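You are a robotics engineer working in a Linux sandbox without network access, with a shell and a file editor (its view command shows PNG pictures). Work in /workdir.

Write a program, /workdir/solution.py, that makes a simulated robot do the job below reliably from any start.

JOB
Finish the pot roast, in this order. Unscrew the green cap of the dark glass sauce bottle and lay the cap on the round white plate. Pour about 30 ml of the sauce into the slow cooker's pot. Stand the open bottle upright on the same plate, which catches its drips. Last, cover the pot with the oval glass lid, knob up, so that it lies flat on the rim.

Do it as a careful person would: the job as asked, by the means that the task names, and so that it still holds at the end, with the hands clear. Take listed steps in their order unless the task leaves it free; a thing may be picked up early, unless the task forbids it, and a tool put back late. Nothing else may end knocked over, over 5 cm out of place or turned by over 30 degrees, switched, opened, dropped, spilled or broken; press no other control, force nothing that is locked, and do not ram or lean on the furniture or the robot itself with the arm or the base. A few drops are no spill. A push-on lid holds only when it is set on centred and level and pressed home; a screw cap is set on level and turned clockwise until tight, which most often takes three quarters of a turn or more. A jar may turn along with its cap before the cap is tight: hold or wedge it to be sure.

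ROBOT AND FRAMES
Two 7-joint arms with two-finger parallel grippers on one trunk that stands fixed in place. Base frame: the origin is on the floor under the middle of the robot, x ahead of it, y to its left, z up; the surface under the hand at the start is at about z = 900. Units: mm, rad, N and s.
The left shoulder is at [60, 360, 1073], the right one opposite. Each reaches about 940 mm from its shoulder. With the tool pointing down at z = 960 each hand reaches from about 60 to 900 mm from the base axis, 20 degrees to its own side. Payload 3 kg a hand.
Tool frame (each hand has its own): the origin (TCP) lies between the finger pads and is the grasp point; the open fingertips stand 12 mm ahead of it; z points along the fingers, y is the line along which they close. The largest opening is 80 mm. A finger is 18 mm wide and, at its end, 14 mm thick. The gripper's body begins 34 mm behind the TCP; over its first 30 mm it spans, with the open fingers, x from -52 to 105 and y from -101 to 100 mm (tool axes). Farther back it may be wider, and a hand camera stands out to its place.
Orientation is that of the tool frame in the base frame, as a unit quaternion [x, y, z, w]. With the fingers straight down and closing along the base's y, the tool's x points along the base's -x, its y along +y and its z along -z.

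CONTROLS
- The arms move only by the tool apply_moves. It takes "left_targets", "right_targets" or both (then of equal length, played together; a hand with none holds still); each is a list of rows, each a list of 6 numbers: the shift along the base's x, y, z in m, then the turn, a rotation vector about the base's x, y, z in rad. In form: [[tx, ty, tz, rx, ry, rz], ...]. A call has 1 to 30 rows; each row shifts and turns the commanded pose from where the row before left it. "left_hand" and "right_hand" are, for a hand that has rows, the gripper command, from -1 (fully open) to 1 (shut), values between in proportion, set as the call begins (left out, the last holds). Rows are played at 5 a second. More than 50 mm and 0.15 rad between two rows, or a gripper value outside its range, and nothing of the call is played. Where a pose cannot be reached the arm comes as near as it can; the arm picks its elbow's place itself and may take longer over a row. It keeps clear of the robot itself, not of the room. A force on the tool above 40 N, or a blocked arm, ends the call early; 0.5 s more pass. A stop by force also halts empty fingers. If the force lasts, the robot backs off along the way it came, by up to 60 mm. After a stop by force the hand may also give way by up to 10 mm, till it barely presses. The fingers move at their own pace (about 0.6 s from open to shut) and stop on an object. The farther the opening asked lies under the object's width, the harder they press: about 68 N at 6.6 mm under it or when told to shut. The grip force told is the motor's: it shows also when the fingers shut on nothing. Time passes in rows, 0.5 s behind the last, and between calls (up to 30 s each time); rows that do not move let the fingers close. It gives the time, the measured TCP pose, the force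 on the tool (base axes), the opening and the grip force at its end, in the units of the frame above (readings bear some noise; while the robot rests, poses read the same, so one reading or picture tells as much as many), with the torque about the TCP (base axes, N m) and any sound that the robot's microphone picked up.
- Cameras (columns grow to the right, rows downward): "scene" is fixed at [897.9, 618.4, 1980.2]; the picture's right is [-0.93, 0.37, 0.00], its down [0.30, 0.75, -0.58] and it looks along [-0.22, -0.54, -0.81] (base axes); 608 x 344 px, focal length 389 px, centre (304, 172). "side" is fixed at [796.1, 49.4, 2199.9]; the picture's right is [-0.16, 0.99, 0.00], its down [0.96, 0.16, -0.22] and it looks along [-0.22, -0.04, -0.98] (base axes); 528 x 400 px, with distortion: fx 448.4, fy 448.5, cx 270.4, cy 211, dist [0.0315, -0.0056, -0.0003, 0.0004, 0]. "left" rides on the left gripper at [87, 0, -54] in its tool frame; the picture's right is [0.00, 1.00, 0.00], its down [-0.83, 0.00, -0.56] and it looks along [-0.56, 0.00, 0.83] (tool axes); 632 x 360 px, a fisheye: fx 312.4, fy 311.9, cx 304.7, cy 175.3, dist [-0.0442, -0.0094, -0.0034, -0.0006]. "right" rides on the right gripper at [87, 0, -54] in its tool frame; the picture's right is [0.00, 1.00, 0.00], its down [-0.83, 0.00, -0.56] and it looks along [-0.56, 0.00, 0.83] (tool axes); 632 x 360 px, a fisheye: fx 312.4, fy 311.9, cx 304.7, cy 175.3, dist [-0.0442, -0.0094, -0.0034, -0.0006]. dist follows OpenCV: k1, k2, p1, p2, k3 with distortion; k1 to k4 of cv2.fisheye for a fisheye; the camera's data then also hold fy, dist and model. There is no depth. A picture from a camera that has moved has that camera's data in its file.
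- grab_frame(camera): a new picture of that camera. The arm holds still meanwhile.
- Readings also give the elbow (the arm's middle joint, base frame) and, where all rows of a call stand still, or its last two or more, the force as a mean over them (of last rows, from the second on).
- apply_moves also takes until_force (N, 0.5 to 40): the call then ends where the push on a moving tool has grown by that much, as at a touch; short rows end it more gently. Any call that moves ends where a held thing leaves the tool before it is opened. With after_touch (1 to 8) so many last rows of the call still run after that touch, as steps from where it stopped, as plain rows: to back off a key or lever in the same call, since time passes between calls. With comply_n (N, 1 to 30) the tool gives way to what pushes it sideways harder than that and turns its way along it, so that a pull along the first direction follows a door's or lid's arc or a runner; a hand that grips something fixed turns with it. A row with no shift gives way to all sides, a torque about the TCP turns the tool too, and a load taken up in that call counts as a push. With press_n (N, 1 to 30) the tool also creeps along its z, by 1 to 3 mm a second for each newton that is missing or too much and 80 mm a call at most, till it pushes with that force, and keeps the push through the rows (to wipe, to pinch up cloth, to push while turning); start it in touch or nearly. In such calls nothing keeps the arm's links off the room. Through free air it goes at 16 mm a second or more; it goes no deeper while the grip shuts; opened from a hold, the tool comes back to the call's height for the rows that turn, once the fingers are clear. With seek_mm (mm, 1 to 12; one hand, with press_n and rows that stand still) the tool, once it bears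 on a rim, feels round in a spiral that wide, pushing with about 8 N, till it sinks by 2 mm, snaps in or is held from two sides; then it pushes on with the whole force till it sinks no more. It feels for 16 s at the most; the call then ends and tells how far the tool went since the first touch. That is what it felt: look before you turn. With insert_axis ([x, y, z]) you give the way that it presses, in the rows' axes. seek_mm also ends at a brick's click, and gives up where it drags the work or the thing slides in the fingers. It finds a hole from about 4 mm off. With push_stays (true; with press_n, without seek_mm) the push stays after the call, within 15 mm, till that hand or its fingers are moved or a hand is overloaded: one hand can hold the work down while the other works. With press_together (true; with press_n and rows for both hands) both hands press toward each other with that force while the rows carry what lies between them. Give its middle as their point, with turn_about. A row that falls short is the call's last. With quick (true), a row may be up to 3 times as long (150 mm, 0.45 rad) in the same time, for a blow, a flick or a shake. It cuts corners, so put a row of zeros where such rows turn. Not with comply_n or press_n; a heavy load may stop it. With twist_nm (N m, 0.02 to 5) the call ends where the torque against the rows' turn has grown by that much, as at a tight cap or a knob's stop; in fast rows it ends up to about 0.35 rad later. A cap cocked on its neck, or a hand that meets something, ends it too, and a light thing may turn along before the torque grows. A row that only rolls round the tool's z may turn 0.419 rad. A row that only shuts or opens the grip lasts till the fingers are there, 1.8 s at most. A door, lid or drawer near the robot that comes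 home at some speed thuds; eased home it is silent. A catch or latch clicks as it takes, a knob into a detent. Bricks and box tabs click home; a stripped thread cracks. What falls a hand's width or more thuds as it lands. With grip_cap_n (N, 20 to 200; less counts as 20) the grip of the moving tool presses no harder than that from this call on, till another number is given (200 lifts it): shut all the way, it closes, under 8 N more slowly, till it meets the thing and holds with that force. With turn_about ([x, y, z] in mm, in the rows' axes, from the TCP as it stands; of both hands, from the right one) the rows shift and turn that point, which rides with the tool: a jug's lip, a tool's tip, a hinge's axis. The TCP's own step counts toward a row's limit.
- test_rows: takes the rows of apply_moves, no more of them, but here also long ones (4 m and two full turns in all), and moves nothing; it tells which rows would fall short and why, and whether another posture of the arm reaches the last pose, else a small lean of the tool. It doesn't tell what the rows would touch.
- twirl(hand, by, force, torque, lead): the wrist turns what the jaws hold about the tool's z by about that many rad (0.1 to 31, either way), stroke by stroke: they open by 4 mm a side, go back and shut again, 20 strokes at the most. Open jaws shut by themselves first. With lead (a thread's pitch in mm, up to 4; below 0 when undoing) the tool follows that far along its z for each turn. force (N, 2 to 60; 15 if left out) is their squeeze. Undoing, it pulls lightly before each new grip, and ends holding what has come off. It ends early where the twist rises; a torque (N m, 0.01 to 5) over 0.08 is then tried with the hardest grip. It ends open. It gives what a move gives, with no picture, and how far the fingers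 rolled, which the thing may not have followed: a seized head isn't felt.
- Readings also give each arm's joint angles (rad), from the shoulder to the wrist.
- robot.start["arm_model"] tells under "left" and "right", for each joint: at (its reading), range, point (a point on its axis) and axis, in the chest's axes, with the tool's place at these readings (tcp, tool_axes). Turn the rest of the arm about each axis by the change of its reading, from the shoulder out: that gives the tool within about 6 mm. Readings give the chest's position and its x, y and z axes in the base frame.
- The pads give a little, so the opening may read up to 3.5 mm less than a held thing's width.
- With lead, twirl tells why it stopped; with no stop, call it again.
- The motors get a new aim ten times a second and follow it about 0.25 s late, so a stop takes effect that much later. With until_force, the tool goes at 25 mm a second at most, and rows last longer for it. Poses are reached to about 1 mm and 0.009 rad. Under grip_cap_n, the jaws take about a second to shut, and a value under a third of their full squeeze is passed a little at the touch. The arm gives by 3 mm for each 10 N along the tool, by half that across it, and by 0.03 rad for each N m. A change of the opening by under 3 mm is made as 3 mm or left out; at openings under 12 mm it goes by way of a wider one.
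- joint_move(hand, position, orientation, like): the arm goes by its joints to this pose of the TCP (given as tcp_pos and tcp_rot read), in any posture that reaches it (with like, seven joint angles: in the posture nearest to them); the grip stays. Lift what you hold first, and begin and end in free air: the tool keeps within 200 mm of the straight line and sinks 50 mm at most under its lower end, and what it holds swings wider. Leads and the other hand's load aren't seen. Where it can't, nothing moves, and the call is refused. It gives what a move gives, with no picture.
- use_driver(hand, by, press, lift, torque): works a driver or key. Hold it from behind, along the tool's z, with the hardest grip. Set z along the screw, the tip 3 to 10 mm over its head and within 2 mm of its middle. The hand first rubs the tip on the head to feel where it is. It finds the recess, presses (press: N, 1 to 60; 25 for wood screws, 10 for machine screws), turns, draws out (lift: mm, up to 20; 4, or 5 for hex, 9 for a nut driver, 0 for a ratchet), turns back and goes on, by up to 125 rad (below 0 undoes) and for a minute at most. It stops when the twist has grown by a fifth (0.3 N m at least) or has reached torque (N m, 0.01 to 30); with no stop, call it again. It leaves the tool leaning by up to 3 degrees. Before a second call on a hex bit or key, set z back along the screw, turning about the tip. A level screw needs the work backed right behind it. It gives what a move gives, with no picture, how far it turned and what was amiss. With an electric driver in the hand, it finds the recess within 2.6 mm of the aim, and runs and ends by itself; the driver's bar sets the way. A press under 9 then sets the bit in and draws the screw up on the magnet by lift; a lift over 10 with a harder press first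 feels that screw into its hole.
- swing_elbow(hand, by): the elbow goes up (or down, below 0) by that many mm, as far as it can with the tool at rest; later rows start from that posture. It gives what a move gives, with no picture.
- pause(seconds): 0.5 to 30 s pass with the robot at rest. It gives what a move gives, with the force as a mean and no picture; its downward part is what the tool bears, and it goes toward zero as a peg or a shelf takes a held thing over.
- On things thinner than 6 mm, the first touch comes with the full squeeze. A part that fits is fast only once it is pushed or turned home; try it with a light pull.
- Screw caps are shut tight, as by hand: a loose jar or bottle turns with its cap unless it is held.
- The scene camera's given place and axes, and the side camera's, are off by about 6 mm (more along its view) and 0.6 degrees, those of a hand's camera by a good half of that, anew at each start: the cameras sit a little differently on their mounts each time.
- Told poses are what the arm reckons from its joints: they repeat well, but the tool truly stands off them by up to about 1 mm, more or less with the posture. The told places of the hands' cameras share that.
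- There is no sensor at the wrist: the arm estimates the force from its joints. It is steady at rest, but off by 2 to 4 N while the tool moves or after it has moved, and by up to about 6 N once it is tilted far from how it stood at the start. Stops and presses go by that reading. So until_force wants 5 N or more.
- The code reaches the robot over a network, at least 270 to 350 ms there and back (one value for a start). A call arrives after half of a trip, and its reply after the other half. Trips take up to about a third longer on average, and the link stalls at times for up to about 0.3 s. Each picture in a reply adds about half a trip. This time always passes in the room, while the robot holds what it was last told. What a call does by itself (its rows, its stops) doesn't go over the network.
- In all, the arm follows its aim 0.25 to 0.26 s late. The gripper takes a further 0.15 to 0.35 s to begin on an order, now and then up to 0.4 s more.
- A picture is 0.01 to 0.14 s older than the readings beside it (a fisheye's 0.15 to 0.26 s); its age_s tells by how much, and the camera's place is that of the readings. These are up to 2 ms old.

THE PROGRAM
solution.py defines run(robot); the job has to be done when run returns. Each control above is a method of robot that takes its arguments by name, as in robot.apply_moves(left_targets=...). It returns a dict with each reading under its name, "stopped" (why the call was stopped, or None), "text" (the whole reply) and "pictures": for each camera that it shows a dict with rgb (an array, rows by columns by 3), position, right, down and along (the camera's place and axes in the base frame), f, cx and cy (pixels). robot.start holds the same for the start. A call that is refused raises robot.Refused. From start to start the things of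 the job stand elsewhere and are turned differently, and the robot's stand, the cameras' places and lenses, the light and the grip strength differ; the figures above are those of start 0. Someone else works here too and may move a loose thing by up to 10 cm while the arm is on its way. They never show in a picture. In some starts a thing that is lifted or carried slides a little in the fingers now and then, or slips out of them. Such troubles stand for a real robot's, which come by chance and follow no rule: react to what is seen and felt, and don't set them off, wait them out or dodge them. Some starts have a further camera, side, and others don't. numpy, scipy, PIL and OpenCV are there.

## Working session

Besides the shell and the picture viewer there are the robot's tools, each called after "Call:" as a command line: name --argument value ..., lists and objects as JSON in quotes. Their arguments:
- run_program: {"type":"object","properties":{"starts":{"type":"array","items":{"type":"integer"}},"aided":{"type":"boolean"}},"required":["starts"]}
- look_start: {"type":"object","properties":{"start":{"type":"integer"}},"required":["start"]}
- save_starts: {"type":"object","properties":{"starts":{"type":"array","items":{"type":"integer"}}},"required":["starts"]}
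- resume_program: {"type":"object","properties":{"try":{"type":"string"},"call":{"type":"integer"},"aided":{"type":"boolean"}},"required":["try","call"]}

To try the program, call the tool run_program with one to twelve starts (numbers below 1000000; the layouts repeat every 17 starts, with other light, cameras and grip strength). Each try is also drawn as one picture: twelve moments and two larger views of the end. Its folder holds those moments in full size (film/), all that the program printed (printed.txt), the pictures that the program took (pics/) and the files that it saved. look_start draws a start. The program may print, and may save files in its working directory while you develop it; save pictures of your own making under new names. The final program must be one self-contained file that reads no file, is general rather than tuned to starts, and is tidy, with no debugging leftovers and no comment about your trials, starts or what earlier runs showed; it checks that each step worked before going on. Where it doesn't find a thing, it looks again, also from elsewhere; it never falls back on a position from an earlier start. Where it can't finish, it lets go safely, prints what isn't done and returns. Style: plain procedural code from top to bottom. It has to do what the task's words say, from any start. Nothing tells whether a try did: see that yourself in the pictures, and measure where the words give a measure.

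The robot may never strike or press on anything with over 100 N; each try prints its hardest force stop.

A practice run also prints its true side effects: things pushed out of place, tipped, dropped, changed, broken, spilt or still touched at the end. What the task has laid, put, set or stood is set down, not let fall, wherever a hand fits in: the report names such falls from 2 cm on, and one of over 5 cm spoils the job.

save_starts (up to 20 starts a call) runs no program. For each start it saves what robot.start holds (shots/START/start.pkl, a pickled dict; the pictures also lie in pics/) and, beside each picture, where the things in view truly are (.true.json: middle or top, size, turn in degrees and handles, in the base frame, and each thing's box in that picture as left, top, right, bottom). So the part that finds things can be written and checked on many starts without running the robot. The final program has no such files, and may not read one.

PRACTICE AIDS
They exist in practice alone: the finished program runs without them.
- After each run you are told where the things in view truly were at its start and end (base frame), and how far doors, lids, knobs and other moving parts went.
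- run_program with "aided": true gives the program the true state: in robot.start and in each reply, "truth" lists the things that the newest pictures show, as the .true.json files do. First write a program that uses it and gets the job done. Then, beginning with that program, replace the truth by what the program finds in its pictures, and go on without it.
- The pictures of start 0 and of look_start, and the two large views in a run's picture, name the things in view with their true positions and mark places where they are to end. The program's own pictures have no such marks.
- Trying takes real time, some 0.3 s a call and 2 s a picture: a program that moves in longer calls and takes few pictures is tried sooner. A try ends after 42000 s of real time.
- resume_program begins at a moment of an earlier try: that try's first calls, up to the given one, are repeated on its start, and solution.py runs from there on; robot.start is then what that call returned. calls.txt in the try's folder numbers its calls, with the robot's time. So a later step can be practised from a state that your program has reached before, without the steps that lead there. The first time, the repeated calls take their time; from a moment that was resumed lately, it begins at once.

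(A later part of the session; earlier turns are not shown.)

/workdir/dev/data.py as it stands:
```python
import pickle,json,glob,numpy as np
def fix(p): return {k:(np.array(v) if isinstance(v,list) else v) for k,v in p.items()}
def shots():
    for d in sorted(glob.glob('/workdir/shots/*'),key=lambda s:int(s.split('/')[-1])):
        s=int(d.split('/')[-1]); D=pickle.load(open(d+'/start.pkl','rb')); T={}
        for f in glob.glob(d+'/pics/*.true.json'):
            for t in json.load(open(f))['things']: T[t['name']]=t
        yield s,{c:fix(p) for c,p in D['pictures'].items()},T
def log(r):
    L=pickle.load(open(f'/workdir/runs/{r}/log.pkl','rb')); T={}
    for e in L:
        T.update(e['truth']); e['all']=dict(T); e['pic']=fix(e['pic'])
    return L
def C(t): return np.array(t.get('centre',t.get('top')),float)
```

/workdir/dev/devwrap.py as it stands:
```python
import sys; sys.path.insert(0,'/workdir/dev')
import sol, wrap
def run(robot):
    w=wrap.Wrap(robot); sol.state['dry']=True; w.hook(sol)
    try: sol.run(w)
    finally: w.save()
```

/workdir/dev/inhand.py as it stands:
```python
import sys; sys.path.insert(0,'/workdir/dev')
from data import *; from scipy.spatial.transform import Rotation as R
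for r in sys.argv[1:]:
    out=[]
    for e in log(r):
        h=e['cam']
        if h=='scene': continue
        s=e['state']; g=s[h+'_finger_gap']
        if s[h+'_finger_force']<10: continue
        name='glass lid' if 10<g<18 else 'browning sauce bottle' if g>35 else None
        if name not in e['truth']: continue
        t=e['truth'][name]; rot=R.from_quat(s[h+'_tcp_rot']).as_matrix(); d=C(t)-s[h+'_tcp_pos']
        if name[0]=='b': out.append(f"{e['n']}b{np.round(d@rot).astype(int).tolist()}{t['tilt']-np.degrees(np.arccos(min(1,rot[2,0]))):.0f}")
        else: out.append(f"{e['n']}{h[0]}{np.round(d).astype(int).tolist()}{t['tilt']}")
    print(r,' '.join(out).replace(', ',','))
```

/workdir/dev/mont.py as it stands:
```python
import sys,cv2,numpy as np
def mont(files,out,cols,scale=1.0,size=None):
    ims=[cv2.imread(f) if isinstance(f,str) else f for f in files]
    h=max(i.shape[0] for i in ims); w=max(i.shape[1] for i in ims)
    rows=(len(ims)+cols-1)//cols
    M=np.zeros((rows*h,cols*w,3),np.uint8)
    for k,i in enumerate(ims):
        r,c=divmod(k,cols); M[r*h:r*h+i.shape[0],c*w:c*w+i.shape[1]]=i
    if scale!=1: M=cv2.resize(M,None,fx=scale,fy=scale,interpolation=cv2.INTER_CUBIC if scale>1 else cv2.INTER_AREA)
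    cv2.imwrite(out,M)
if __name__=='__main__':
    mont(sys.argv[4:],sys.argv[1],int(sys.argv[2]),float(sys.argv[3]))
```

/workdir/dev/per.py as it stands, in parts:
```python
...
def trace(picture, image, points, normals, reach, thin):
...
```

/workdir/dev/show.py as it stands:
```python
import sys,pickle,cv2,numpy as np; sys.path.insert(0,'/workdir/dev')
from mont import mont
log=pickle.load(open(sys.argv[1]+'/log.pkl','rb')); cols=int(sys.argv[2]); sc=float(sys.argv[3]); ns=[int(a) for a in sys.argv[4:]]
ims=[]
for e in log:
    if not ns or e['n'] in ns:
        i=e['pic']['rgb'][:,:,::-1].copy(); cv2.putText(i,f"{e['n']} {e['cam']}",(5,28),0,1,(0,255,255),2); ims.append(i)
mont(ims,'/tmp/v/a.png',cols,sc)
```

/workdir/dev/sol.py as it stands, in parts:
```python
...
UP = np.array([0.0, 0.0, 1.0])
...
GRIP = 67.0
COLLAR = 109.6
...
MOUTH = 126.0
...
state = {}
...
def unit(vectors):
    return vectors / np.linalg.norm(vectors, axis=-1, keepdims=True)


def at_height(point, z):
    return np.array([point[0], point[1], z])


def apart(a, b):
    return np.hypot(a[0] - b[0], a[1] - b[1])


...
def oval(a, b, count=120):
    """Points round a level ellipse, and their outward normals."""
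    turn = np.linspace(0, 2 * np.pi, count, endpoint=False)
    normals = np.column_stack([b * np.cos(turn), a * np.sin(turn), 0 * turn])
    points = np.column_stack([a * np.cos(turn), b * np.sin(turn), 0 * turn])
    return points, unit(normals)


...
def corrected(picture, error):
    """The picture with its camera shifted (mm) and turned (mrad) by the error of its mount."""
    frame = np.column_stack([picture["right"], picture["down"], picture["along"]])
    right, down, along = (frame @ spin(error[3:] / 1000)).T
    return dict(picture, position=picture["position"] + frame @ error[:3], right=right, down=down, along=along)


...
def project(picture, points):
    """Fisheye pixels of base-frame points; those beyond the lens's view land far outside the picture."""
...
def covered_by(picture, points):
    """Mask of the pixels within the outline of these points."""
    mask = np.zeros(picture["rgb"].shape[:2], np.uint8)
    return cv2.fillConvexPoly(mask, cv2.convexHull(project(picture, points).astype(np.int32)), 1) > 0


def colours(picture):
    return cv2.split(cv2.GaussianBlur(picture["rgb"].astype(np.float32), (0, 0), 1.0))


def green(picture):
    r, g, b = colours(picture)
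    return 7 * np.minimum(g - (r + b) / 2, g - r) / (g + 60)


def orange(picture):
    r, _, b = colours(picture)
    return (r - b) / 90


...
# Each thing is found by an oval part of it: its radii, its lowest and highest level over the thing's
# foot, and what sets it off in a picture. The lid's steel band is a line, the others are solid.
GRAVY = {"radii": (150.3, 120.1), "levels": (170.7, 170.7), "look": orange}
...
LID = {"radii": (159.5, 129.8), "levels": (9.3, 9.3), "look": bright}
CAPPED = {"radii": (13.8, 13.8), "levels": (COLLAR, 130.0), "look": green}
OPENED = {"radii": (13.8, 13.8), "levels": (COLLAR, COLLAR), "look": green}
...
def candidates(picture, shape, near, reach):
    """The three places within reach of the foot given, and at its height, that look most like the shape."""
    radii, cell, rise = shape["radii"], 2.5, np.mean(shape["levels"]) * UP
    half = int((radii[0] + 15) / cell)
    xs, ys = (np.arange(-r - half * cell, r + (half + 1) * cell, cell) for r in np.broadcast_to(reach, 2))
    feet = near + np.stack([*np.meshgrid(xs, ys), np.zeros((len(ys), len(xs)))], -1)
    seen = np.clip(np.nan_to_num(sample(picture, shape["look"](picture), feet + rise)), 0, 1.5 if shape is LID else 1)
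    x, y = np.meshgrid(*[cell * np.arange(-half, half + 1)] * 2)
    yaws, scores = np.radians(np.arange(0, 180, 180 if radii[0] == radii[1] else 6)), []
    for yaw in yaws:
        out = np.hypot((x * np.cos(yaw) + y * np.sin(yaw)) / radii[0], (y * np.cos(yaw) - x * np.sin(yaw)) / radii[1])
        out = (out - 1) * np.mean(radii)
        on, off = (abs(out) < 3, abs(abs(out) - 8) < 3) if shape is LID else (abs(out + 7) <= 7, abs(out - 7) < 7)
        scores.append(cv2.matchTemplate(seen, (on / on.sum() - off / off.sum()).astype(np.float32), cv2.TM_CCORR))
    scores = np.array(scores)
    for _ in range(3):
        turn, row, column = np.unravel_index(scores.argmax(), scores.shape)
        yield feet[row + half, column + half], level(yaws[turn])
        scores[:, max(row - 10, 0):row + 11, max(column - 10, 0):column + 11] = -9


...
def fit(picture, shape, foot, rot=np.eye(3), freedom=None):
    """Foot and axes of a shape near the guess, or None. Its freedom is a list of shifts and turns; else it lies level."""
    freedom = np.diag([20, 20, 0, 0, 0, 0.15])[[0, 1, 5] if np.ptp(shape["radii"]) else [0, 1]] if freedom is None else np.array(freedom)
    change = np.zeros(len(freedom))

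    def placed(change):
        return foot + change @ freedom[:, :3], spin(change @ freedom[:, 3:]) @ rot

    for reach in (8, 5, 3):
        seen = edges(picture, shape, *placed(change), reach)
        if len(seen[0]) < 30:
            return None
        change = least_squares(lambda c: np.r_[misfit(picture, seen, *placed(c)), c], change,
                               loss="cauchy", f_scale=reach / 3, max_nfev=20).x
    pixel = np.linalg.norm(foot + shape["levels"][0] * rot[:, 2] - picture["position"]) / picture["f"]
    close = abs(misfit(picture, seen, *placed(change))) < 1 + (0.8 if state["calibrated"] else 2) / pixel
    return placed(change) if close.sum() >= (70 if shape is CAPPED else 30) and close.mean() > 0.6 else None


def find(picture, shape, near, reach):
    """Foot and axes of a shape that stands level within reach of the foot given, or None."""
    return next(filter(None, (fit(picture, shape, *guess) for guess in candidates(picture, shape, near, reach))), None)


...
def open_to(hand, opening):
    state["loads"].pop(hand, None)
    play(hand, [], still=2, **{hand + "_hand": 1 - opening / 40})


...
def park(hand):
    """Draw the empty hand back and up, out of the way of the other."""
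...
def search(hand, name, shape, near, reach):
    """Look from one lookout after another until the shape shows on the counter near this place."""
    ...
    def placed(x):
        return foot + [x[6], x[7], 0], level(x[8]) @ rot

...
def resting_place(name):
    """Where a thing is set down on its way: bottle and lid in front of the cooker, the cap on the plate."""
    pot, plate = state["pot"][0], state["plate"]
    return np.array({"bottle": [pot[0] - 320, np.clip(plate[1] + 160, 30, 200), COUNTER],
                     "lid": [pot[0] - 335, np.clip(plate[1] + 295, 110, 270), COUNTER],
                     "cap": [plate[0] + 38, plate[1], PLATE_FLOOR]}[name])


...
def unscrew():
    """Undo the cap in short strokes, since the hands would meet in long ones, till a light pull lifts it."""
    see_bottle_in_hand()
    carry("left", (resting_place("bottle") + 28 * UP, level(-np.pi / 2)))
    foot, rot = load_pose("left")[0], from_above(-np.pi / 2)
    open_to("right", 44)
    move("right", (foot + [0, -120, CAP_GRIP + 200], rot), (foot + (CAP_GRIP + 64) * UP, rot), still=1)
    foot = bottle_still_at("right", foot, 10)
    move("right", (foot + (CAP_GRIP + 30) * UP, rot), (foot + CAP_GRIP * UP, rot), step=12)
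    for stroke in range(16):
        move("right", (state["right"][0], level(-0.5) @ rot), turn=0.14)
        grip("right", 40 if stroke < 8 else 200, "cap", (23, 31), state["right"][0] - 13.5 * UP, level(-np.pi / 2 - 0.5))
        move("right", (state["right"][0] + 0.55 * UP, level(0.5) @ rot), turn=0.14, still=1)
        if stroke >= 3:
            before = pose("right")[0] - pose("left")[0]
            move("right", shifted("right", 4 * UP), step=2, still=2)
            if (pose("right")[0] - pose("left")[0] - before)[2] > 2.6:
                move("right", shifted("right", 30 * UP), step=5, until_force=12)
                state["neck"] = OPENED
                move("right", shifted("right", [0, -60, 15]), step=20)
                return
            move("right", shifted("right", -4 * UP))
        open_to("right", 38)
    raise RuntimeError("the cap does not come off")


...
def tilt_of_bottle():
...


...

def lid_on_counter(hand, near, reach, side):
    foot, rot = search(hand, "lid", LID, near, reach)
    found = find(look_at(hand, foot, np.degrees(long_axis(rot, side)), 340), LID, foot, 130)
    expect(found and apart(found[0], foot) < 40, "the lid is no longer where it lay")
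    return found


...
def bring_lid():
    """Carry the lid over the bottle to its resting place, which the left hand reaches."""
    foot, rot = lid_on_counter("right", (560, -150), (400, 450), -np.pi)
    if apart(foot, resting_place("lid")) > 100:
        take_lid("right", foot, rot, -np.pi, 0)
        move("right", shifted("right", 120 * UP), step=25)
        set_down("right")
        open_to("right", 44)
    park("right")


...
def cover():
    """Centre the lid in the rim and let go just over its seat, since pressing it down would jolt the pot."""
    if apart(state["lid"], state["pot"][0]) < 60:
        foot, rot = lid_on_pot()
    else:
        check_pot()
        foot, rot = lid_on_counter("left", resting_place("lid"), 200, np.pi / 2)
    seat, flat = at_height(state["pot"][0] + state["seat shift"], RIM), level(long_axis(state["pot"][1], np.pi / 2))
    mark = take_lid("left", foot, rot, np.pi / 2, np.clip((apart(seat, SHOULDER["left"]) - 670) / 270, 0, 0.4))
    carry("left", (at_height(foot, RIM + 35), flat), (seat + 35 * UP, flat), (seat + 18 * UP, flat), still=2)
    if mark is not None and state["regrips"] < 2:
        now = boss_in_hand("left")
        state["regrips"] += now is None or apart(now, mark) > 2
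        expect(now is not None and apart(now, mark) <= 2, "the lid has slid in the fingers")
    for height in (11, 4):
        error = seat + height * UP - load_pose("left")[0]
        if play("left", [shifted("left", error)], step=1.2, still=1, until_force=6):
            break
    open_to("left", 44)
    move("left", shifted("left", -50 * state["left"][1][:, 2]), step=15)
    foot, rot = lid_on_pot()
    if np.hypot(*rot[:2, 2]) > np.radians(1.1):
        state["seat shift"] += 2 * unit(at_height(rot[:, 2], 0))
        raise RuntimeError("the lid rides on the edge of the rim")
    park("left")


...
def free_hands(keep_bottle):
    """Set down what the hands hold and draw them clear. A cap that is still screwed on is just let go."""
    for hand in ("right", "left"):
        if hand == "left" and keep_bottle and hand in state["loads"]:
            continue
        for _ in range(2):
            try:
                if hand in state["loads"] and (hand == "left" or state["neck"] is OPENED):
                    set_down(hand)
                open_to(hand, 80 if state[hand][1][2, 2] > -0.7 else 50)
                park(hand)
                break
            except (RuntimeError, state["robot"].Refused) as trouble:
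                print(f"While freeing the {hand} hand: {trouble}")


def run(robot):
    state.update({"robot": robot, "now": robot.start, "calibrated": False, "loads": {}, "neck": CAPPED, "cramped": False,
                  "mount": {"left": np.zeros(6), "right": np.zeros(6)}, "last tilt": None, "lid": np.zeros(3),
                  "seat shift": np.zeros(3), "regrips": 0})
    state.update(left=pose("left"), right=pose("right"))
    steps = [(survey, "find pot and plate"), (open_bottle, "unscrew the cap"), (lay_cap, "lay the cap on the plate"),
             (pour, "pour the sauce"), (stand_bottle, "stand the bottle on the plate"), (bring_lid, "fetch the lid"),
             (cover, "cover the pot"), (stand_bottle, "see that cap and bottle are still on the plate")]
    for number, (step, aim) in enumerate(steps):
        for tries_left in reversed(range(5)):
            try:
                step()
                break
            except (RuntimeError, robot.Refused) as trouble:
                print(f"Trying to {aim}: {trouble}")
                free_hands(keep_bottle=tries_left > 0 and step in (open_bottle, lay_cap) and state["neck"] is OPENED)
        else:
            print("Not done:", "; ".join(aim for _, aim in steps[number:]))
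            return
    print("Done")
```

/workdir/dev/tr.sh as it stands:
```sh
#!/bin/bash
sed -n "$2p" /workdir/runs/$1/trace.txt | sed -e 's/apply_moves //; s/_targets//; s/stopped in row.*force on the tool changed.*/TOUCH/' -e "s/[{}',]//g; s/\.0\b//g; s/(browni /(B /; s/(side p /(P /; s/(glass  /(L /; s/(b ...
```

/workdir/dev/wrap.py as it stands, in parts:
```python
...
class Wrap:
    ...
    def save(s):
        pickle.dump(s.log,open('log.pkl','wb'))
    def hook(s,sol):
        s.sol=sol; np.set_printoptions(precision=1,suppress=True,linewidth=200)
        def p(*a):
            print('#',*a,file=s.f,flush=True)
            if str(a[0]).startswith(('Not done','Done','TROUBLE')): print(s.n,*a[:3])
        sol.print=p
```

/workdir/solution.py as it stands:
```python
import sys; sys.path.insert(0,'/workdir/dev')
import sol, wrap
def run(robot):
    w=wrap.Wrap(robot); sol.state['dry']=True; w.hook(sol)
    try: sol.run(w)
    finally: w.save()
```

```bash
cd /workdir && python3 - <<'E'
s=open('dev/sol.py').read()
def rep(a,b):
    global s
    assert s.count(a)==1,(a,s.count(a)); s=s.replace(a,b)
rep('''def lid_on_counter(hand, near, reach, side):
    foot, rot = search(hand, "lid", LID, near, reach)''','''def lid_on_counter(hand, reach, side):
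    foot, rot = search(hand, "lid", LID, state["lid"], reach)''')
rep('lid_on_counter("right", (560, -150), (400, 450), -np.pi)','lid_on_counter("right", 300, -np.pi)')
rep('lid_on_counter("left", resting_place("lid"), 200, np.pi / 2)','lid_on_counter("left", 200, np.pi / 2)')
rep('''        open_to("right", 44)
    park("right")


def check_pot''','''        open_to("right", 44)
    state["lid"] = resting_place("lid")
    park("right")


def check_pot''')
rep('for height in (11, 4):','for height in (11, 5):')
rep('''        if hand == "left" and keep_bottle and hand in state["loads"]:
            continue''','''        if hand == "left" and keep_bottle and hand in state["loads"] and state["now"]["left_finger_gap"] > 40:
            continue''')
rep('keep_bottle=tries_left > 0 and step in (open_bottle, lay_cap) and state["neck"] is OPENED','keep_bottle=tries_left > 2 and step in (open_bottle, lay_cap)')
rep('''"last tilt": None, "lid": np.zeros(3),
                  "seat shift": np.zeros(3), "regrips": 0})''','''"last tilt": None,
                  "seat shift": np.zeros(3), "regrips": 0, "lid": (650, -300), "cap": (430, 0)})''')
open('dev/sol.py','w').write(s)

w=open('dev/wrap.py').read()
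w=w[:w.index("    def hook(")]+'''    def hook(s,sol):
        s.sol=sol; np.set_printoptions(precision=1,suppress=True,linewidth=200)
        def note(*a): print('#',*a,file=s.f,flush=True)
        def p(*a):
            note(*a); print(s.n,*a)
            if str(a[0]).startswith(('Trying','While')) and 'no longer' not in a[0]: s.grab_frame(camera='scene')
        sol.print=p
        def spy(name,show=lambda r:r):
            f=getattr(sol,name)
            def g(*a,**k):
                r=f(*a,**k); note(name,show(r)); return r
            setattr(sol,name,g)
        for n in ('neck_in_hand','boss_in_hand','find_bottle','find_cap','cap_is_on','tilt_to_first_drops'): spy(n)
        spy('falling_sauce',lambda r:f'{r} at {sol.tilt_of_bottle():.2f}')
        spy('calibrate',lambda r:(r[0],*sol.state['mount'].values()))
        spy('lid_on_pot',lambda r:(r[0],np.degrees(r[1][:2,2])))
        spy('lid_on_counter',lambda r:r[0])
'''
open('dev/wrap.py','w').write(w)
open('dev/devwrap.py','w').write('''import sys; sys.path.insert(0,'/workdir/dev')
import sol, wrap
def run(robot):
    w=wrap.Wrap(robot); w.hook(sol)
    try: sol.run(w)
    finally: w.save()
''')
E
cp dev/devwrap.py solution.py; python3 -c "
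import sys; sys.path.insert(0,'dev'); import sol, wrap"
```

```text
(no output)
```

Call:
run_program --starts '[6,13,14,15]' --aided true

```text
start 6: the program ran to its end; ended at 354 s after 215 calls; force stops 0; side effects: none; picture: runs/020_start6/film.png
truly, at the start (base frame, mm): browning sauce bottle middle [440.0, 158.0, 963.0], turned -112.0 degrees; side plate middle [414.0, -164.0, 910.0], turned -129.0 degrees; slow cooker pot middle [750.0, 100.0, 1036.0], turned -90.0 degrees; glass lid middle [742.0, -346.0, 938.0], turned -2.0 degrees; pot rim top [750.0, 100.0, 1092.0], turned -90.0 degrees; bottle cap middle [440.0, 158.0, 1021.0], turned -112.0 degrees; onion piece middle [674.0, 177.0, 1065.0], turned -162.0 degrees; onion piece middle [669.0, 104.0, 1066.0], turned -6.0 degrees; onion piece middle [694.0, 82.0, 1066.0], turned -128.0 degrees; onion piece middle [728.0, 229.0, 1066.0], turned -82.0 degrees; heat dial middle [586.0, 145.0, 972.0], turned to -60.0 degrees (shut -60.0, open 60.0); beef roast middle [749.0, 125.0, 1026.0], turned -91.0 degrees
truly, at the end (base frame, mm): browning sauce bottle middle [397.0, -167.0, 969.0], turned -106.0 degrees; side plate middle [414.0, -164.0, 910.0], turned -129.0 degrees; slow cooker pot middle [750.0, 100.0, 1036.0], turned -90.0 degrees; glass lid middle [752.0, 99.0, 1131.0], turned 90.0 degrees; pot rim top [750.0, 100.0, 1092.0], turned -90.0 degrees
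truly, parts that move: heat dial turns from -60 (shut) to 60 (open) degrees: -60 at the start, -60 to -60 on the way, -60 at the end; clear key slides from 0 (shut) to 2 (open) mm: -0 at the start, -0 to -0 on the way, -0 at the end; timer key slides from 0 (shut) to 2 (open) mm: -0 at the start, -0 to -0 on the way, -0 at the end
215 Done

start 13: the program ran to its end; ended at 396 s after 234 calls; force stops 0; side effects: none; picture: runs/020_start13/film.png
truly, at the start (base frame, mm): browning sauce bottle middle [300.0, 139.0, 963.0], turned -168.0 degrees; side plate middle [384.0, -243.0, 910.0], turned 88.0 degrees; slow cooker pot middle [700.0, 100.0, 1036.0], turned -90.0 degrees; glass lid middle [692.0, -346.0, 938.0], turned -2.0 degrees; pot rim top [700.0, 100.0, 1092.0], turned -90.0 degrees; bottle cap middle [300.0, 139.0, 1021.0], turned -168.0 degrees; onion piece middle [619.0, 104.0, 1066.0], turned -6.0 degrees
truly, at the end (base frame, mm): browning sauce bottle middle [364.0, -246.0, 969.0], turned -142.0 degrees; side plate middle [384.0, -243.0, 910.0], turned 88.0 degrees; slow cooker pot middle [700.0, 100.0, 1036.0], turned -90.0 degrees; glass lid middle [702.0, 100.0, 1131.0], turned 89.0 degrees; pot rim top [700.0, 100.0, 1092.0], turned -90.0 degrees
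truly, parts that move: heat dial turns from -60 (shut) to 60 (open) degrees: -60 at the start, -60 to -60 on the way, -60 at the end; clear key slides from 0 (shut) to 2 (open) mm: -0 at the start, -0 to -0 on the way, -0 at the end; timer key slides from 0 (shut) to 2 (open) mm: -0 at the start, -0 to -0 on the way, -0 at the end
216 Trying to see that cap and bottle are still on the plate: the bottle was not found standing
234 Done

start 14: the program ran to its end; ended at 355 s after 211 calls; force stops 0; side effects: none; picture: runs/020_start14/film.png
truly, at the start (base frame, mm): browning sauce bottle middle [440.0, 104.0, 963.0], turned -36.0 degrees; side plate middle [368.0, -162.0, 910.0], turned -174.0 degrees; slow cooker pot middle [750.0, 150.0, 1036.0], turned -90.0 degrees; glass lid middle [742.0, -296.0, 938.0], turned -2.0 degrees; pot rim top [750.0, 150.0, 1092.0], turned -90.0 degrees; bottle cap middle [440.0, 104.0, 1021.0], turned -36.0 degrees; onion piece middle [669.0, 154.0, 1066.0], turned -6.0 degrees; onion piece middle [674.0, 227.0, 1065.0], turned -162.0 degrees; onion piece middle [694.0, 132.0, 1066.0], turned -128.0 degrees; heat dial middle [586.0, 195.0, 972.0], turned to -60.0 degrees (shut -60.0, open 60.0); onion piece middle [728.0, 279.0, 1066.0], turned -82.0 degrees; beef roast middle [749.0, 175.0, 1026.0], turned -91.0 degrees
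truly, at the end (base frame, mm): browning sauce bottle middle [353.0, -165.0, 969.0], turned -42.0 degrees; side plate middle [368.0, -162.0, 910.0], turned -174.0 degrees; slow cooker pot middle [750.0, 150.0, 1036.0], turned -90.0 degrees; glass lid middle [751.0, 150.0, 1131.0], turned 90.0 degrees; pot rim top [750.0, 150.0, 1092.0], turned -90.0 degrees
truly, parts that move: heat dial turns from -60 (shut) to 60 (open) degrees: -60 at the start, -60 to -60 on the way, -60 at the end; clear key slides from 0 (shut) to 2 (open) mm: -0 at the start, -0 to -0 on the way, -0 at the end; timer key slides from 0 (shut) to 2 (open) mm: -0 at the start, -0 to -0 on the way, -0 at the end
211 Done

start 15: the program ran to its end; ended at 511 s after 311 calls; force stops 1, the hardest at 40 N; side effects: none; picture: runs/020_start15/film.png
truly, at the start (base frame, mm): browning sauce bottle middle [411.0, -101.0, 963.0], turned -113.0 degrees; side plate middle [378.0, -307.0, 910.0], turned 62.0 degrees; slow cooker pot middle [750.0, 100.0, 1036.0], turned -90.0 degrees; glass lid middle [742.0, -346.0, 938.0], turned -2.0 degrees; pot rim top [750.0, 100.0, 1092.0], turned -90.0 degrees; onion piece middle [669.0, 104.0, 1066.0], turned -6.0 degrees; onion piece middle [674.0, 177.0, 1065.0], turned -162.0 degrees; onion piece middle [694.0, 82.0, 1066.0], turned -128.0 degrees; bottle cap middle [411.0, -101.0, 1021.0], turned -113.0 degrees; onion piece middle [728.0, 229.0, 1066.0], turned -82.0 degrees; heat dial middle [586.0, 145.0, 972.0], turned to -60.0 degrees (shut -60.0, open 60.0)
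truly, at the end (base frame, mm): browning sauce bottle middle [360.0, -311.0, 969.0], turned -112.0 degrees; side plate middle [378.0, -307.0, 910.0], turned 62.0 degrees; slow cooker pot middle [750.0, 100.0, 1036.0], turned -90.0 degrees; glass lid middle [751.0, 100.0, 1131.0], turned 90.0 degrees; pot rim top [750.0, 100.0, 1092.0], turned -90.0 degrees
truly, parts that move: heat dial turns from -60 (shut) to 60 (open) degrees: -60 at the start, -60 to -60 on the way, -60 at the end; crockery cupboard drawer slides from 0 (shut) to 475 (open) mm: 0 at the start, 0 to 0 on the way, 0 at the end; clear key slides from 0 (shut) to 2 (open) mm: -0 at the start, -0 to -0 on the way, -0 at the end; timer key slides from 0 (shut) to 2 (open) mm: -0 at the start, -0 to -0 on the way, -0 at the end
228 Trying to see that cap and bottle are still on the plate: the bottle was not found standing
247 Trying to see that cap and bottle are still on the plate: the bottle was not found standing
266 Trying to see that cap and bottle are still on the plate: the bottle was not found standing
285 Trying to see that cap and bottle are still on the plate: the bottle was not found standing
304 Trying to see that cap and bottle are still on the plate: the bottle was not found standing
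311 Not done: see that cap and bottle are still on the plate
```

```bash
cd /workdir
for s in 6 13 14 15; do echo "== $s"; grep '^# falling' runs/020_start$s/trace.txt | awk '{printf "%s@%s ",$3,$5}'; echo; grep -E '^# (lid_on_pot|boss|neck|calib)' runs/020_start$s/trace.txt | sed 's/array//g; s/# //; s/_in_hand//; s/[(),]//g; s/  */ /g' | tr '\n' ';'; echo; done; grep -n "passed its limit" runs/020_start15/trace.txt | cut -c1-250; python3 dev/inhand.py 020_start6 020_start13 020_start14 020_start15 | sed -E 's/ [0-9]+b\[-[345],-?[01],-?[012]\]-?[01]//g'
```

```text
== 6
0@50.20 0@55.15 0@60.05 0@64.01 0@66.58 0@68.51 0@70.54 0@71.96 0@73.19 0@74.27 0@75.08 0@75.83 0@76.81 0@77.15 0@77.88 0@78.54 0@79.11 0@79.75 0@80.23 0@80.97 0@81.72 2@82.04 0@82.52 281@83.19 
calibrate [750.1 99.4 900. ] [ 0.6 2.3 2.7 -3.9 0.6 -7. ] [0. 0. 0. 0. 0. 0.];calibrate [ 413.7 -163.8 900. ] [ 0.6 2.3 2.7 -3.9 0.6 -7. ] [-1.2 2.5 -4.8 -3.9 3.1 -3.6];neck [43.8 0.5 -1. ];neck [43.8 0.6 -0. ];neck [43.7 0.3 -0. ];neck [44.2 0.8 -0.6];neck [45.2 0.5 -2. ];neck [44.5 0.6 -0.5];boss [-1.4 0.4 0. ];boss [ 0.5 -0.5 -0. ];boss [ 0.2 -0.8 -0. ];lid_on_pot [ 750.3 98.8 1091.4] [-0.6 -0.2];
== 13
0@49.92 0@55.08 0@60.00 0@63.94 0@66.36 0@68.52 0@70.65 0@71.99 0@73.24 0@74.39 0@75.28 0@75.94 0@76.45 0@77.33 0@77.91 0@78.57 0@78.95 0@79.60 0@80.19 9@80.84 6@81.50 26@82.39 37@82.39 110@82.96 
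calibrate [701. 99.8 900. ] [ 0.1 -0.4 -6.6 -4.1 1.4 -4.1] [0. 0. 0. 0. 0. 0.];calibrate [ 384.3 -243.7 900. ] [ 0.1 -0.4 -6.6 -4.1 1.4 -4.1] [-0.6 1. -4.7 1.6 3.2 -0.8];neck [41.1 -1.1 -0.3];neck [40.9 -1.7 0.3];neck [41.3 -1.9 -0. ];neck [41.4 -1.8 0.2];neck [42.5 -1.3 -2.6];neck [42.5 -1.6 -1.1];boss [-0.6 0.1 0. ];boss [-0.7 1.6 -0. ];boss [ 0.6 1.7 -0. ];lid_on_pot [ 702.8 99.1 1090.4] [-0.5 -0.3];
== 14
0@49.96 0@54.82 0@59.97 0@63.67 0@66.42 0@68.50 0@70.46 0@71.79 0@73.19 0@74.24 0@74.83 0@75.47 0@76.47 0@77.21 0@77.96 0@78.68 0@79.26 0@79.91 0@79.91 20@81.06 0@81.54 93@82.19 
calibrate [750.1 149.1 900. ] [ 0.3 2.1 4.4 -9.6 2.7 -9.2] [0. 0. 0. 0. 0. 0.];calibrate [ 368. -161.9 900. ] [ 0.3 2.1 4.4 -9.6 2.7 -9.2] [-0.7 2.1 -2.1 -4.9 0.5 1.7];neck [43.9 1.1 -0.5];neck [43.8 0.5 -0.1];neck [43.8 0.7 -0.1];neck [44.2 1. -0.8];neck [44.9 0.4 -2.2];neck [44.1 0.7 -0.4];boss [-1.3 -0. 0. ];boss [ 1.2 -0.9 0. ];boss [ 0.9 -1.2 0. ];lid_on_pot [ 750. 149.1 1091.3] [-0.5 -0.1];
== 15
0@49.90 0@55.21 0@59.78 0@63.73 0@66.30 0@68.63 0@70.51 0@71.60 0@73.32 0@74.41 0@75.16 0@75.63 0@76.54 0@77.01 0@78.02 0@78.33 0@78.92 0@79.75 0@80.20 0@80.81 0@81.70 0@82.08 0@82.75 0@83.06 0@83.65 0@84.30 0@84.69 0@85.36 12@86.26 166@86.64 
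calibrate [750. 100. 900.] [ 4.4 -2.1 1.4 -4.7 7. 5.2] [0. 0. 0. 0. 0. 0.];calibrate [ 377.7 -307.5 900. ] [ 4.4 -2.1 1.4 -4.7 7. 5.2] [ 2.9 3.8 4.9 -6.1 0.9 1.3];neck [43.8 0.6 -1. ];neck [43.9 0.7 0. ];neck [43.8 0.4 -0.2];neck [43.9 0.8 0.4];neck [45.1 1. -2.8];neck [44.9 0.8 -1.7];boss [-0.9 -0.1 0. ];boss [ 0.5 -1.3 -0. ];boss [ 0.4 -1.6 0. ];lid_on_pot [ 750.1 100.3 1091.8] [-0.5 -0.1];
90:81 150.5 apply_moves {'right_targets': 12, 'until_force': 6} r [414.3, -306.6, 925.5] F[-0.4, 0.7, 0.7] gap 26.4/37.3 q[-0.06, -0.32, 0.24, 2.84, 0.12, 0.61, 0.06] stopped in row 8 (right hand): the force on the tool passed its limit at 40 N (the 
020_start6 172r[2,0,-29]0 194l[0,0,-30]0 197l[0,0,-28]0
020_start13 172r[1,0,-29]0 194l[0,-1,-29]0 197l[0,-1,-32]1
020_start14 168r[2,0,-28]0 190l[1,1,-29]0 193l[0,1,-28]0
020_start15 184r[2,1,-29]0 206l[1,0,-30]0 209l[1,0,-29]0
```

```bash
cd /workdir && dev/tr.sh 020_start15 '82,94' 200 | sed 's/(B [^)]*) //; s/(L [^)]*) //'; for s in 6 13 14; do grep "'right_targets': 12, 'until_force': 6" runs/020_start$s/trace.txt | cut -c1-170; done; grep -B1 '^# falling' runs/020_start15/trace.txt | grep pic | tail -3 | cut -d' ' -f1 | tr '\n' ' '; grep -B1 '^# falling' runs/020_start13/trace.txt | grep pic | tail -5 | cut -d' ' -f1| tr '\n' ' '; grep 'pic right' runs/020_start15/trace.txt | cut -d' ' -f1 | tr '\n' ' '
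```

```text
74 136.7 right: 4 r [428 -33.8 1109] F[-0.4 0.1 -1.2] gap 26.4/36.4 q[0.47 -0.2 0.24 2.19 0.05 1.14 -1.39]  
75 pic left [(P [378 -307 910] 62 0) (C [427 -31 1097] 169 0)]
# cap_is_on False
76 139.7 left: 8 l [430 200.1 993.7] F[0.6 1.6 -2.2] gap 45.5/66.6 q[-0.38 0.05 0.24 2.65 1.44 1.62 0.44]  
77 144.4 right: 19 r [376 -306.8 1106.9] F[1.5 0.2 0.1] gap 26.4/36 q[-0.04 -0.77 0.18 2.66 0.12 1.25 0.05]  
78 pic right [(P [378 -307 910] 62 0) (C [379 -307 1096] 51 0)]
79 147.7 right: 9 r [414.2 -307 937] F[0.1 0.2 0.1] gap 26.4/36.6 q[-0.06 -0.35 0.23 2.83 0.12 0.66 0.06]  
80 pic right [(P [378 -307 910] 62 0) (C [417 -307 926] 51 0)]
81 150.5 right: 12 until_force: 6 r [414.3 -306.6 925.5] F[-0.4 0.7 0.7] gap 26.4/37.3 q[-0.06 -0.32 0.24 2.84 0.12 0.61 0.06] stopped in row 8 (right hand): the force on the tool passed its limit at 
82 152.2 right: 2 right_hand: 0.050000000000000044 r [414.3 -306.6 925.4] F[0.1 0.7 -0.2] gap 38.3/0.1 q[-0.06 -0.32 0.24 2.84 0.12 0.61 0.06]  stops so far: 1 the hardest at 40 N
83 154.2 right: 6 r [414 -307.1 1003.2] F[1 0.9 1.1] gap 38.3/0 q[-0.05 -0.51 0.2 2.76 0.12 0.89 0.05]  stops so far: 1 the hardest at 40 N
84 156.1 right: 5 r [414.3 -306.4 1170.3] F[1.9 -0.8 -0.9] gap 38.3/0.3 q[-0.05 -0.65 0.16 2.42 0.09 1.36 0.06]  stops so far: 1 the hardest at 40 N
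85 159.9 right: 14 r [430 -503.7 1339.4] F[0.5 -0.2 0.3] gap 38.3/0 q[0.22 -0.47 -0.41 1.8 -0.18 1.77 -1.76]  stops so far: 1 the hardest at 40 N
81 146.2 apply_moves {'right_targets': 12, 'until_force': 6} r [451.7, -164.3, 921.1] F[-0.3, 0.9, 1.3] gap 26.6/38.2 q[0.19, -0.07, 0.27, 2.59, 0.03, 0.62, 0.44] stopped
81 148.5 apply_moves {'right_targets': 12, 'until_force': 6} r [421.8, -244.3, 919.4] F[1.1, 0.5, 0.0] gap 26.5/34.8 q[0.12, -0.23, 0.21, 2.78, 0.08, 0.59, 0.25] stopped 
81 147.0 apply_moves {'right_targets': 12, 'until_force': 6} r [407.2, -161.7, 921.6] F[0.4, -1.0, 3.2] gap 26.5/37.0 q[0.11, -0.19, 0.43, 2.71, 0.13, 0.61, 0.43] stopped
147 149 151 131 133 135 137 139 13 14 16 18 20 27 49 78 80 87 89 157 159 164 175 177 180 182 184 218 220 222 224 226 228 237 239 241 243 245 247 256 258 260 262 264 266 275 277 279 281 283 285 294 296 298 300 302 304 
```

```bash
cd /workdir && python3 dev/show.py runs/020_start15 3 0.7 80 149 151 222 224 226 && cp /tmp/v/a.png /tmp/v/b.png && python3 dev/show.py runs/020_start13 3 0.7 133 137 139
```

```text
(no output)
```

View /tmp/v/b.png

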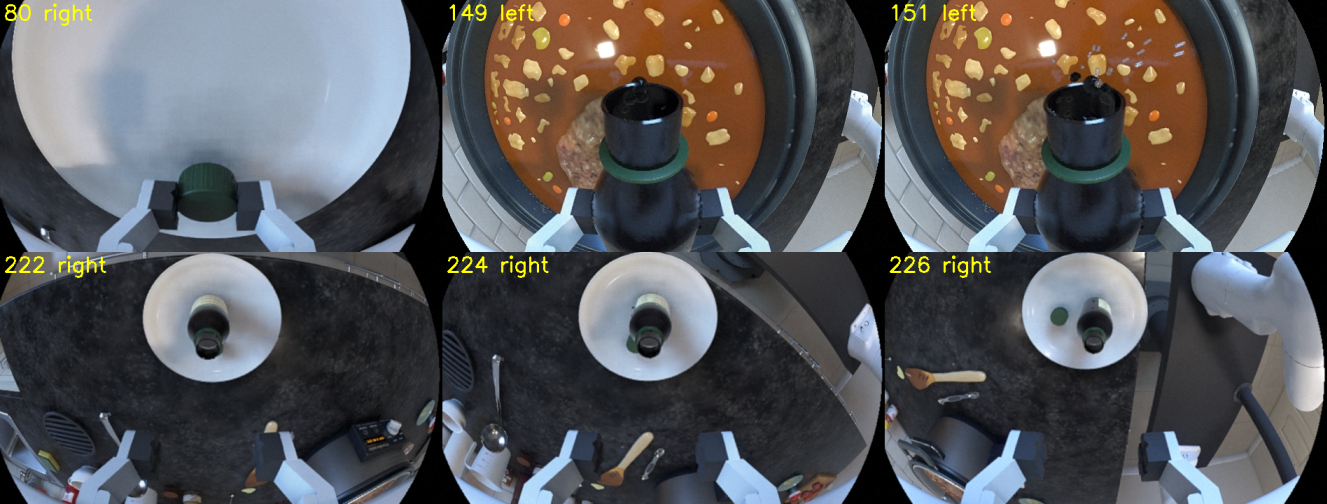

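View /tmp/v/a.png

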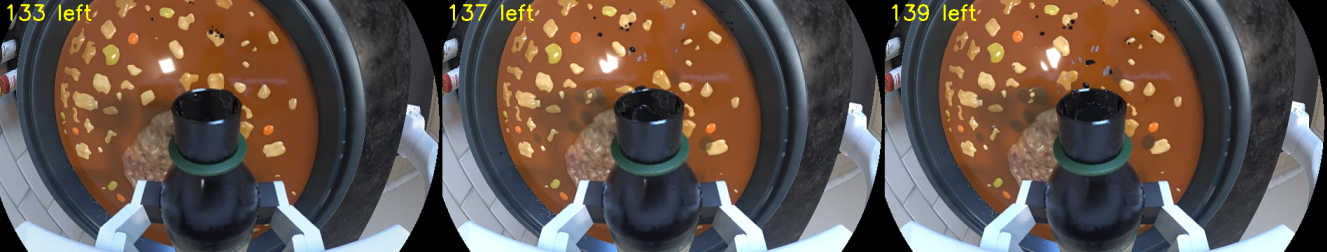

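```bash
cd /workdir && cat > /tmp/t6.py <<'E'
import sys; sys.path.insert(0,'/workdir/dev')
from sol import *; import sol; from data import *
from mont import mont
np.set_printoptions(precision=1,suppress=True,linewidth=170)
state['calibrated']=True; ims=[]
for r in sys.argv[1:]:
    o=[]; n=0
    for e in log(r):
        h=e['cam']
        if h!='right' or e['n']<190 or n>=4: continue
        s=e['state']; p=np.array(s[h+'_tcp_pos'])
        if p[2]>1300 or p[2]<1100: continue
        n+=1
        pic=corrected(e['pic'],e['mount']); foot=C(e['all']['browning sauce bottle'])-63*UP; near=at_height(foot,903)+[11,7,0]
        cs=[apart(c[0],foot).round() for c in candidates(pic,OPENED,near,130)]
        f=fit(pic,OPENED,at_height(foot,903)); g=find(pic,OPENED,near,130); o.append(f"{e['n']} {np.array(cs)} {f and (f[0]-foot)[:2]} {g and (g[0]-foot)[:2]}")
        c=project(pic,foot+COLLAR*UP).astype(int); sl=np.s_[c[1]-40:c[1]+40,c[0]-40:c[0]+40]
        ims+= [cv2.resize(i,None,fx=2,fy=2) for i in (np.clip(pic['rgb'][sl][:,:,::-1]*2.,0,255).astype(np.uint8),cv2.cvtColor(np.clip(green(pic)[sl]*200,0,255).astype(np.uint8),cv2.COLOR_GRAY2BGR))]
    print(r[-7:],' | '.join(o))
mont(ims,'/tmp/v/a.png',8,0.9)
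E
OMP_NUM_THREADS=1 timeout 300 python3 /tmp/t6.py 020_start15 020_start13 020_start6 020_start14
```

```text
start15 222 [  2.  42. 150.] [-0.1 -0.4] [-0.1 -0.4] | 224 [12. 42. 22.] [-0.8 -0.5] [-29.5 -15.6] | 226 [48.  3. 44.] [-0.4 -0.3] [ 43.5 -27.9] | 228 [22. 12. 42.] [-0.4 -0.6] [17.5 26.3]
start13 210 [ 2. 52. 42.] [ 1.1 -0.2] [ 1.1 -0.2] | 212 [ 19.  17. 100.] [ 0.7 -0.1] [ 11.  -11.7] | 214 [ 53.   3. 139.] [ 0.4 -0.2] [ 38.7 -29.8] | 216 [ 22.  14. 120.] [ 0.9 -0.7] [21.6 22.1]
_start6 210 [ 2. 42. 74.] [0.  0.3] [0.1 0.3] | 212 [16. 41. 20.] [-0.4  0.8] [ 8.4 -9.6]
start14 206 [ 2. 39. 82.] [0.5 0.4] [0.6 0.4] | 208 [14. 40. 19.] [0.5 0.4] [ 8.  -8.2]
```

View /tmp/v/a.png

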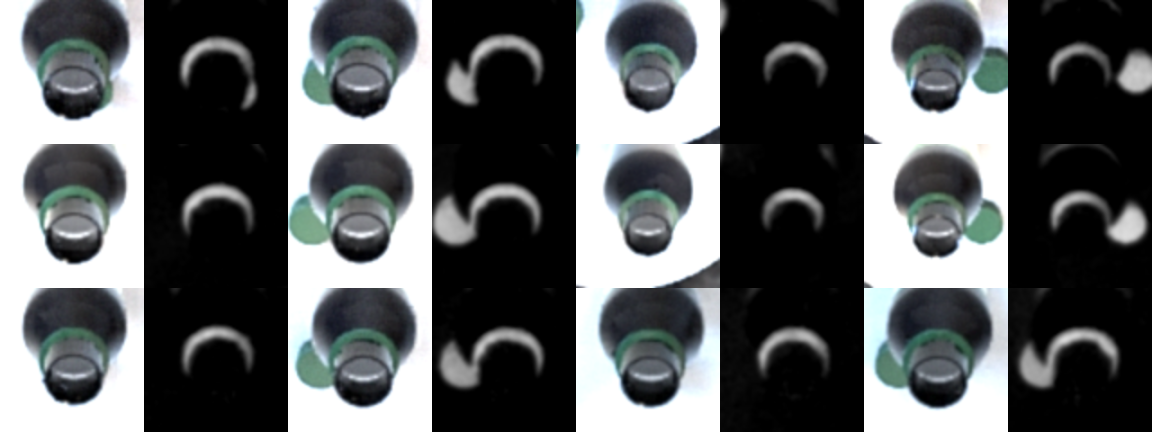

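```bash
cd /workdir && python3 - <<'E'
s=open('dev/sol.py').read()
def rep(a,b):
    global s
    assert s.count(a)==1,(a,s.count(a)); s=s.replace(a,b)
rep('''        on, off = (abs(out) < 3, abs(abs(out) - 8) < 3) if shape is LID else (abs(out + 7) <= 7, abs(out - 7) < 7)
''','''        thin = shape is LID or shape is OPENED
        on, off = (abs(out) < 3, abs(abs(out) - 8) < 3) if thin else (abs(out + 7) <= 7, abs(out - 7) < 7)
''')
rep('''    return placed(change) if close.sum() >= (70 if shape is CAPPED else 30) and close.mean() > 0.6 else None''',
'''    if shape is OPENED: state["dbg"] = (int(close.sum()), len(close))
    return placed(change) if close.sum() >= shape["least"] and close.mean() > 0.6 else None''')
import re
for n,v in (('GRAVY',30),('PLATE',30),('LID',30),('CAPPED',70),('OPENED',50),('BOSS',30)):
    s=re.sub(r'^(%s = \{"radii".*)\}$'%n,r'\1, "least": %d}'%v,s,flags=re.M)
rep('''# foot, and what sets it off in a picture. The lid's steel band is a line, the others are solid.''','''# foot, what sets it off in a picture, and how many of 120 points round it have to show at the least.''')
open('dev/sol.py','w').write(s)
E
sed -i "s/g=find(pic,OPENED,near,130);/d=state['dbg']; g=find(pic,OPENED,near,130);/; s/{np.array(cs)}/{np.array(cs)} {d}/" /tmp/t6.py; OMP_NUM_THREADS=1 timeout 300 python3 /tmp/t6.py 020_start15 020_start13 020_start6 020_start14
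cat > /tmp/t7.py <<'E'
import sys; sys.path.insert(0,'/workdir/dev')
from sol import *; import sol; from data import *
np.set_printoptions(precision=1,suppress=True,linewidth=170)
state['calibrated']=True
for r in sys.argv[1:]:
    o=[]; w=[]
    for e in log(r):
        if e['cam']!='left' or e['n']<65: continue
        s=e['state']; p=np.array(s['left_tcp_pos']); rot=Rotation.from_quat(s['left_tcp_rot']).as_matrix(); pic=corrected(e['pic'],e['mount'])
        b=C(e['all']['browning sauce bottle']); tilt=np.degrees(np.arccos(rot[2,0]))
        if np.linalg.norm(b-p)>90: continue
        if tilt<45:
            if s['left_finger_gap']<50: f=fit(pic,OPENED,p-GRIP*rot[:,0],rot[:,[1,2,0]],20*np.eye(3,6))
            else: f=find(pic,OPENED,b-63*UP+[5,5,0],25); o.append(str(f and (f[0]-b)[:2]))
            o.append(str(state['dbg']))
        else:
            lip=p+rot@[MOUTH-GRIP,0,11]; pot=at_height(C(e['all']['pot rim']),1070.7)
            surface=pot+oval(105,135)[0]; ahead=unit(at_height(rot[:,0],0)); surface=surface[(surface-lip)@ahead>-15]
            fall=covered_by(pic,np.vstack([lip+oval(8,8,12)[0],surface]))
            red,gravy=colours(pic)[0],orange(pic)>0.4
            disc=cv2.getStructuringElement(cv2.MORPH_ELLIPSE,(61,61))
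            bottle=cv2.dilate(cv2.morphologyEx((~gravy).astype(np.uint8),cv2.MORPH_OPEN,disc),np.ones((9,9)))>0
            m=fall&~bottle&(red<0.55*np.median(red[gravy])); w.append(f'{m.sum()}' + (f'@{tilt:.1f}' if m.sum() else ''))
            last=(pic['rgb'][:,:,::-1].copy(),fall&~bottle,m)
    print(r[-7:],*o); print('   ',*w)
i,f,m=last; i[~f]//=2; i[m]=(0,255,0); cv2.imwrite('/tmp/v/a.png',i)
E
OMP_NUM_THREADS=1 timeout 300 python3 /tmp/t7.py 020_start15 020_start6 020_start14 020_start13
```

```text
start15 222 [ 4. 24. 53.] (75, 81) [-0.1 -0.4] [-0.2 -0.4] | 224 [ 4. 26. 34.] (74, 74) [-0.8 -0.5] [-0.8 -0.5] | 226 [ 2. 38. 26.] (83, 83) [-0.4 -0.3] [-0.4 -0.3] | 228 [22.  6. 38.] (79, 79) [-0.4 -0.6] [15.8 17.6]
start13 210 [  4.  24. 107.] (77, 82) [ 1.1 -0.2] [ 1.  -0.3] | 212 [ 4. 35. 25.] (72, 74) [ 0.7 -0.1] [ 0.7 -0.1] | 214 [ 2. 45. 26.] (83, 83) [ 0.4 -0.2] [ 0.4 -0.2] | 216 [ 6. 36. 22.] (70, 70) [ 0.9 -0.7] [ 0.9 -0.8]
_start6 210 [ 4. 24. 52.] (76, 80) [0.  0.3] [0.  0.3] | 212 [ 4. 35. 26.] (73, 73) [-0.4  0.8] [-0.4  0.8]
start14 206 [ 4. 24. 52.] (78, 79) [0.5 0.4] [0.5 0.4] | 208 [ 4. 27. 35.] (71, 73) [0.5 0.4] [0.5 0.4]
start15 (75, 79) (79, 79)
    0 0 0 0 0 0 0 0 0 0 0 0 0 0 0 0 0 0 0 0 0 0 0 0 0 0 0 0 12@86.3 166@86.6 0 0
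_start6 (67, 77) (74, 79) (73, 79) [-0.9 -2. ] (67, 83)
    0 0 0 0 0 0 0 0 0 0 0 0 0 0 0 0 0 0 0 0 0 2@82.0 0 354@83.2
start14 (66, 77) (80, 80) (71, 79) [-0.3 -0.3] (65, 78)
    0 0 2@60.0 0 0 0 0 0 0 0 0 0 0 0 0 0 0 0 0 20@81.1 22@81.5 131@82.2
start13 (75, 79) (80, 80) (76, 79) [1.3 1.5] (77, 83)
    0 0 0 0 0 0 0 0 0 0 0 0 0 0 0 0 0 0 20@80.2 30@80.9 46@81.5 75@82.4 85@82.4 179@83.0/tmp/t7.py:10: RuntimeWarning: invalid value encountered in arccos
  b=C(e['all']['browning sauce bottle']); tilt=np.degrees(np.arccos(rot[2,0]))
/workdir/dev/sol.py:63: RuntimeWarning: invalid value encountered in divide
  return vectors / np.linalg.norm(vectors, axis=-1, keepdims=True)
```

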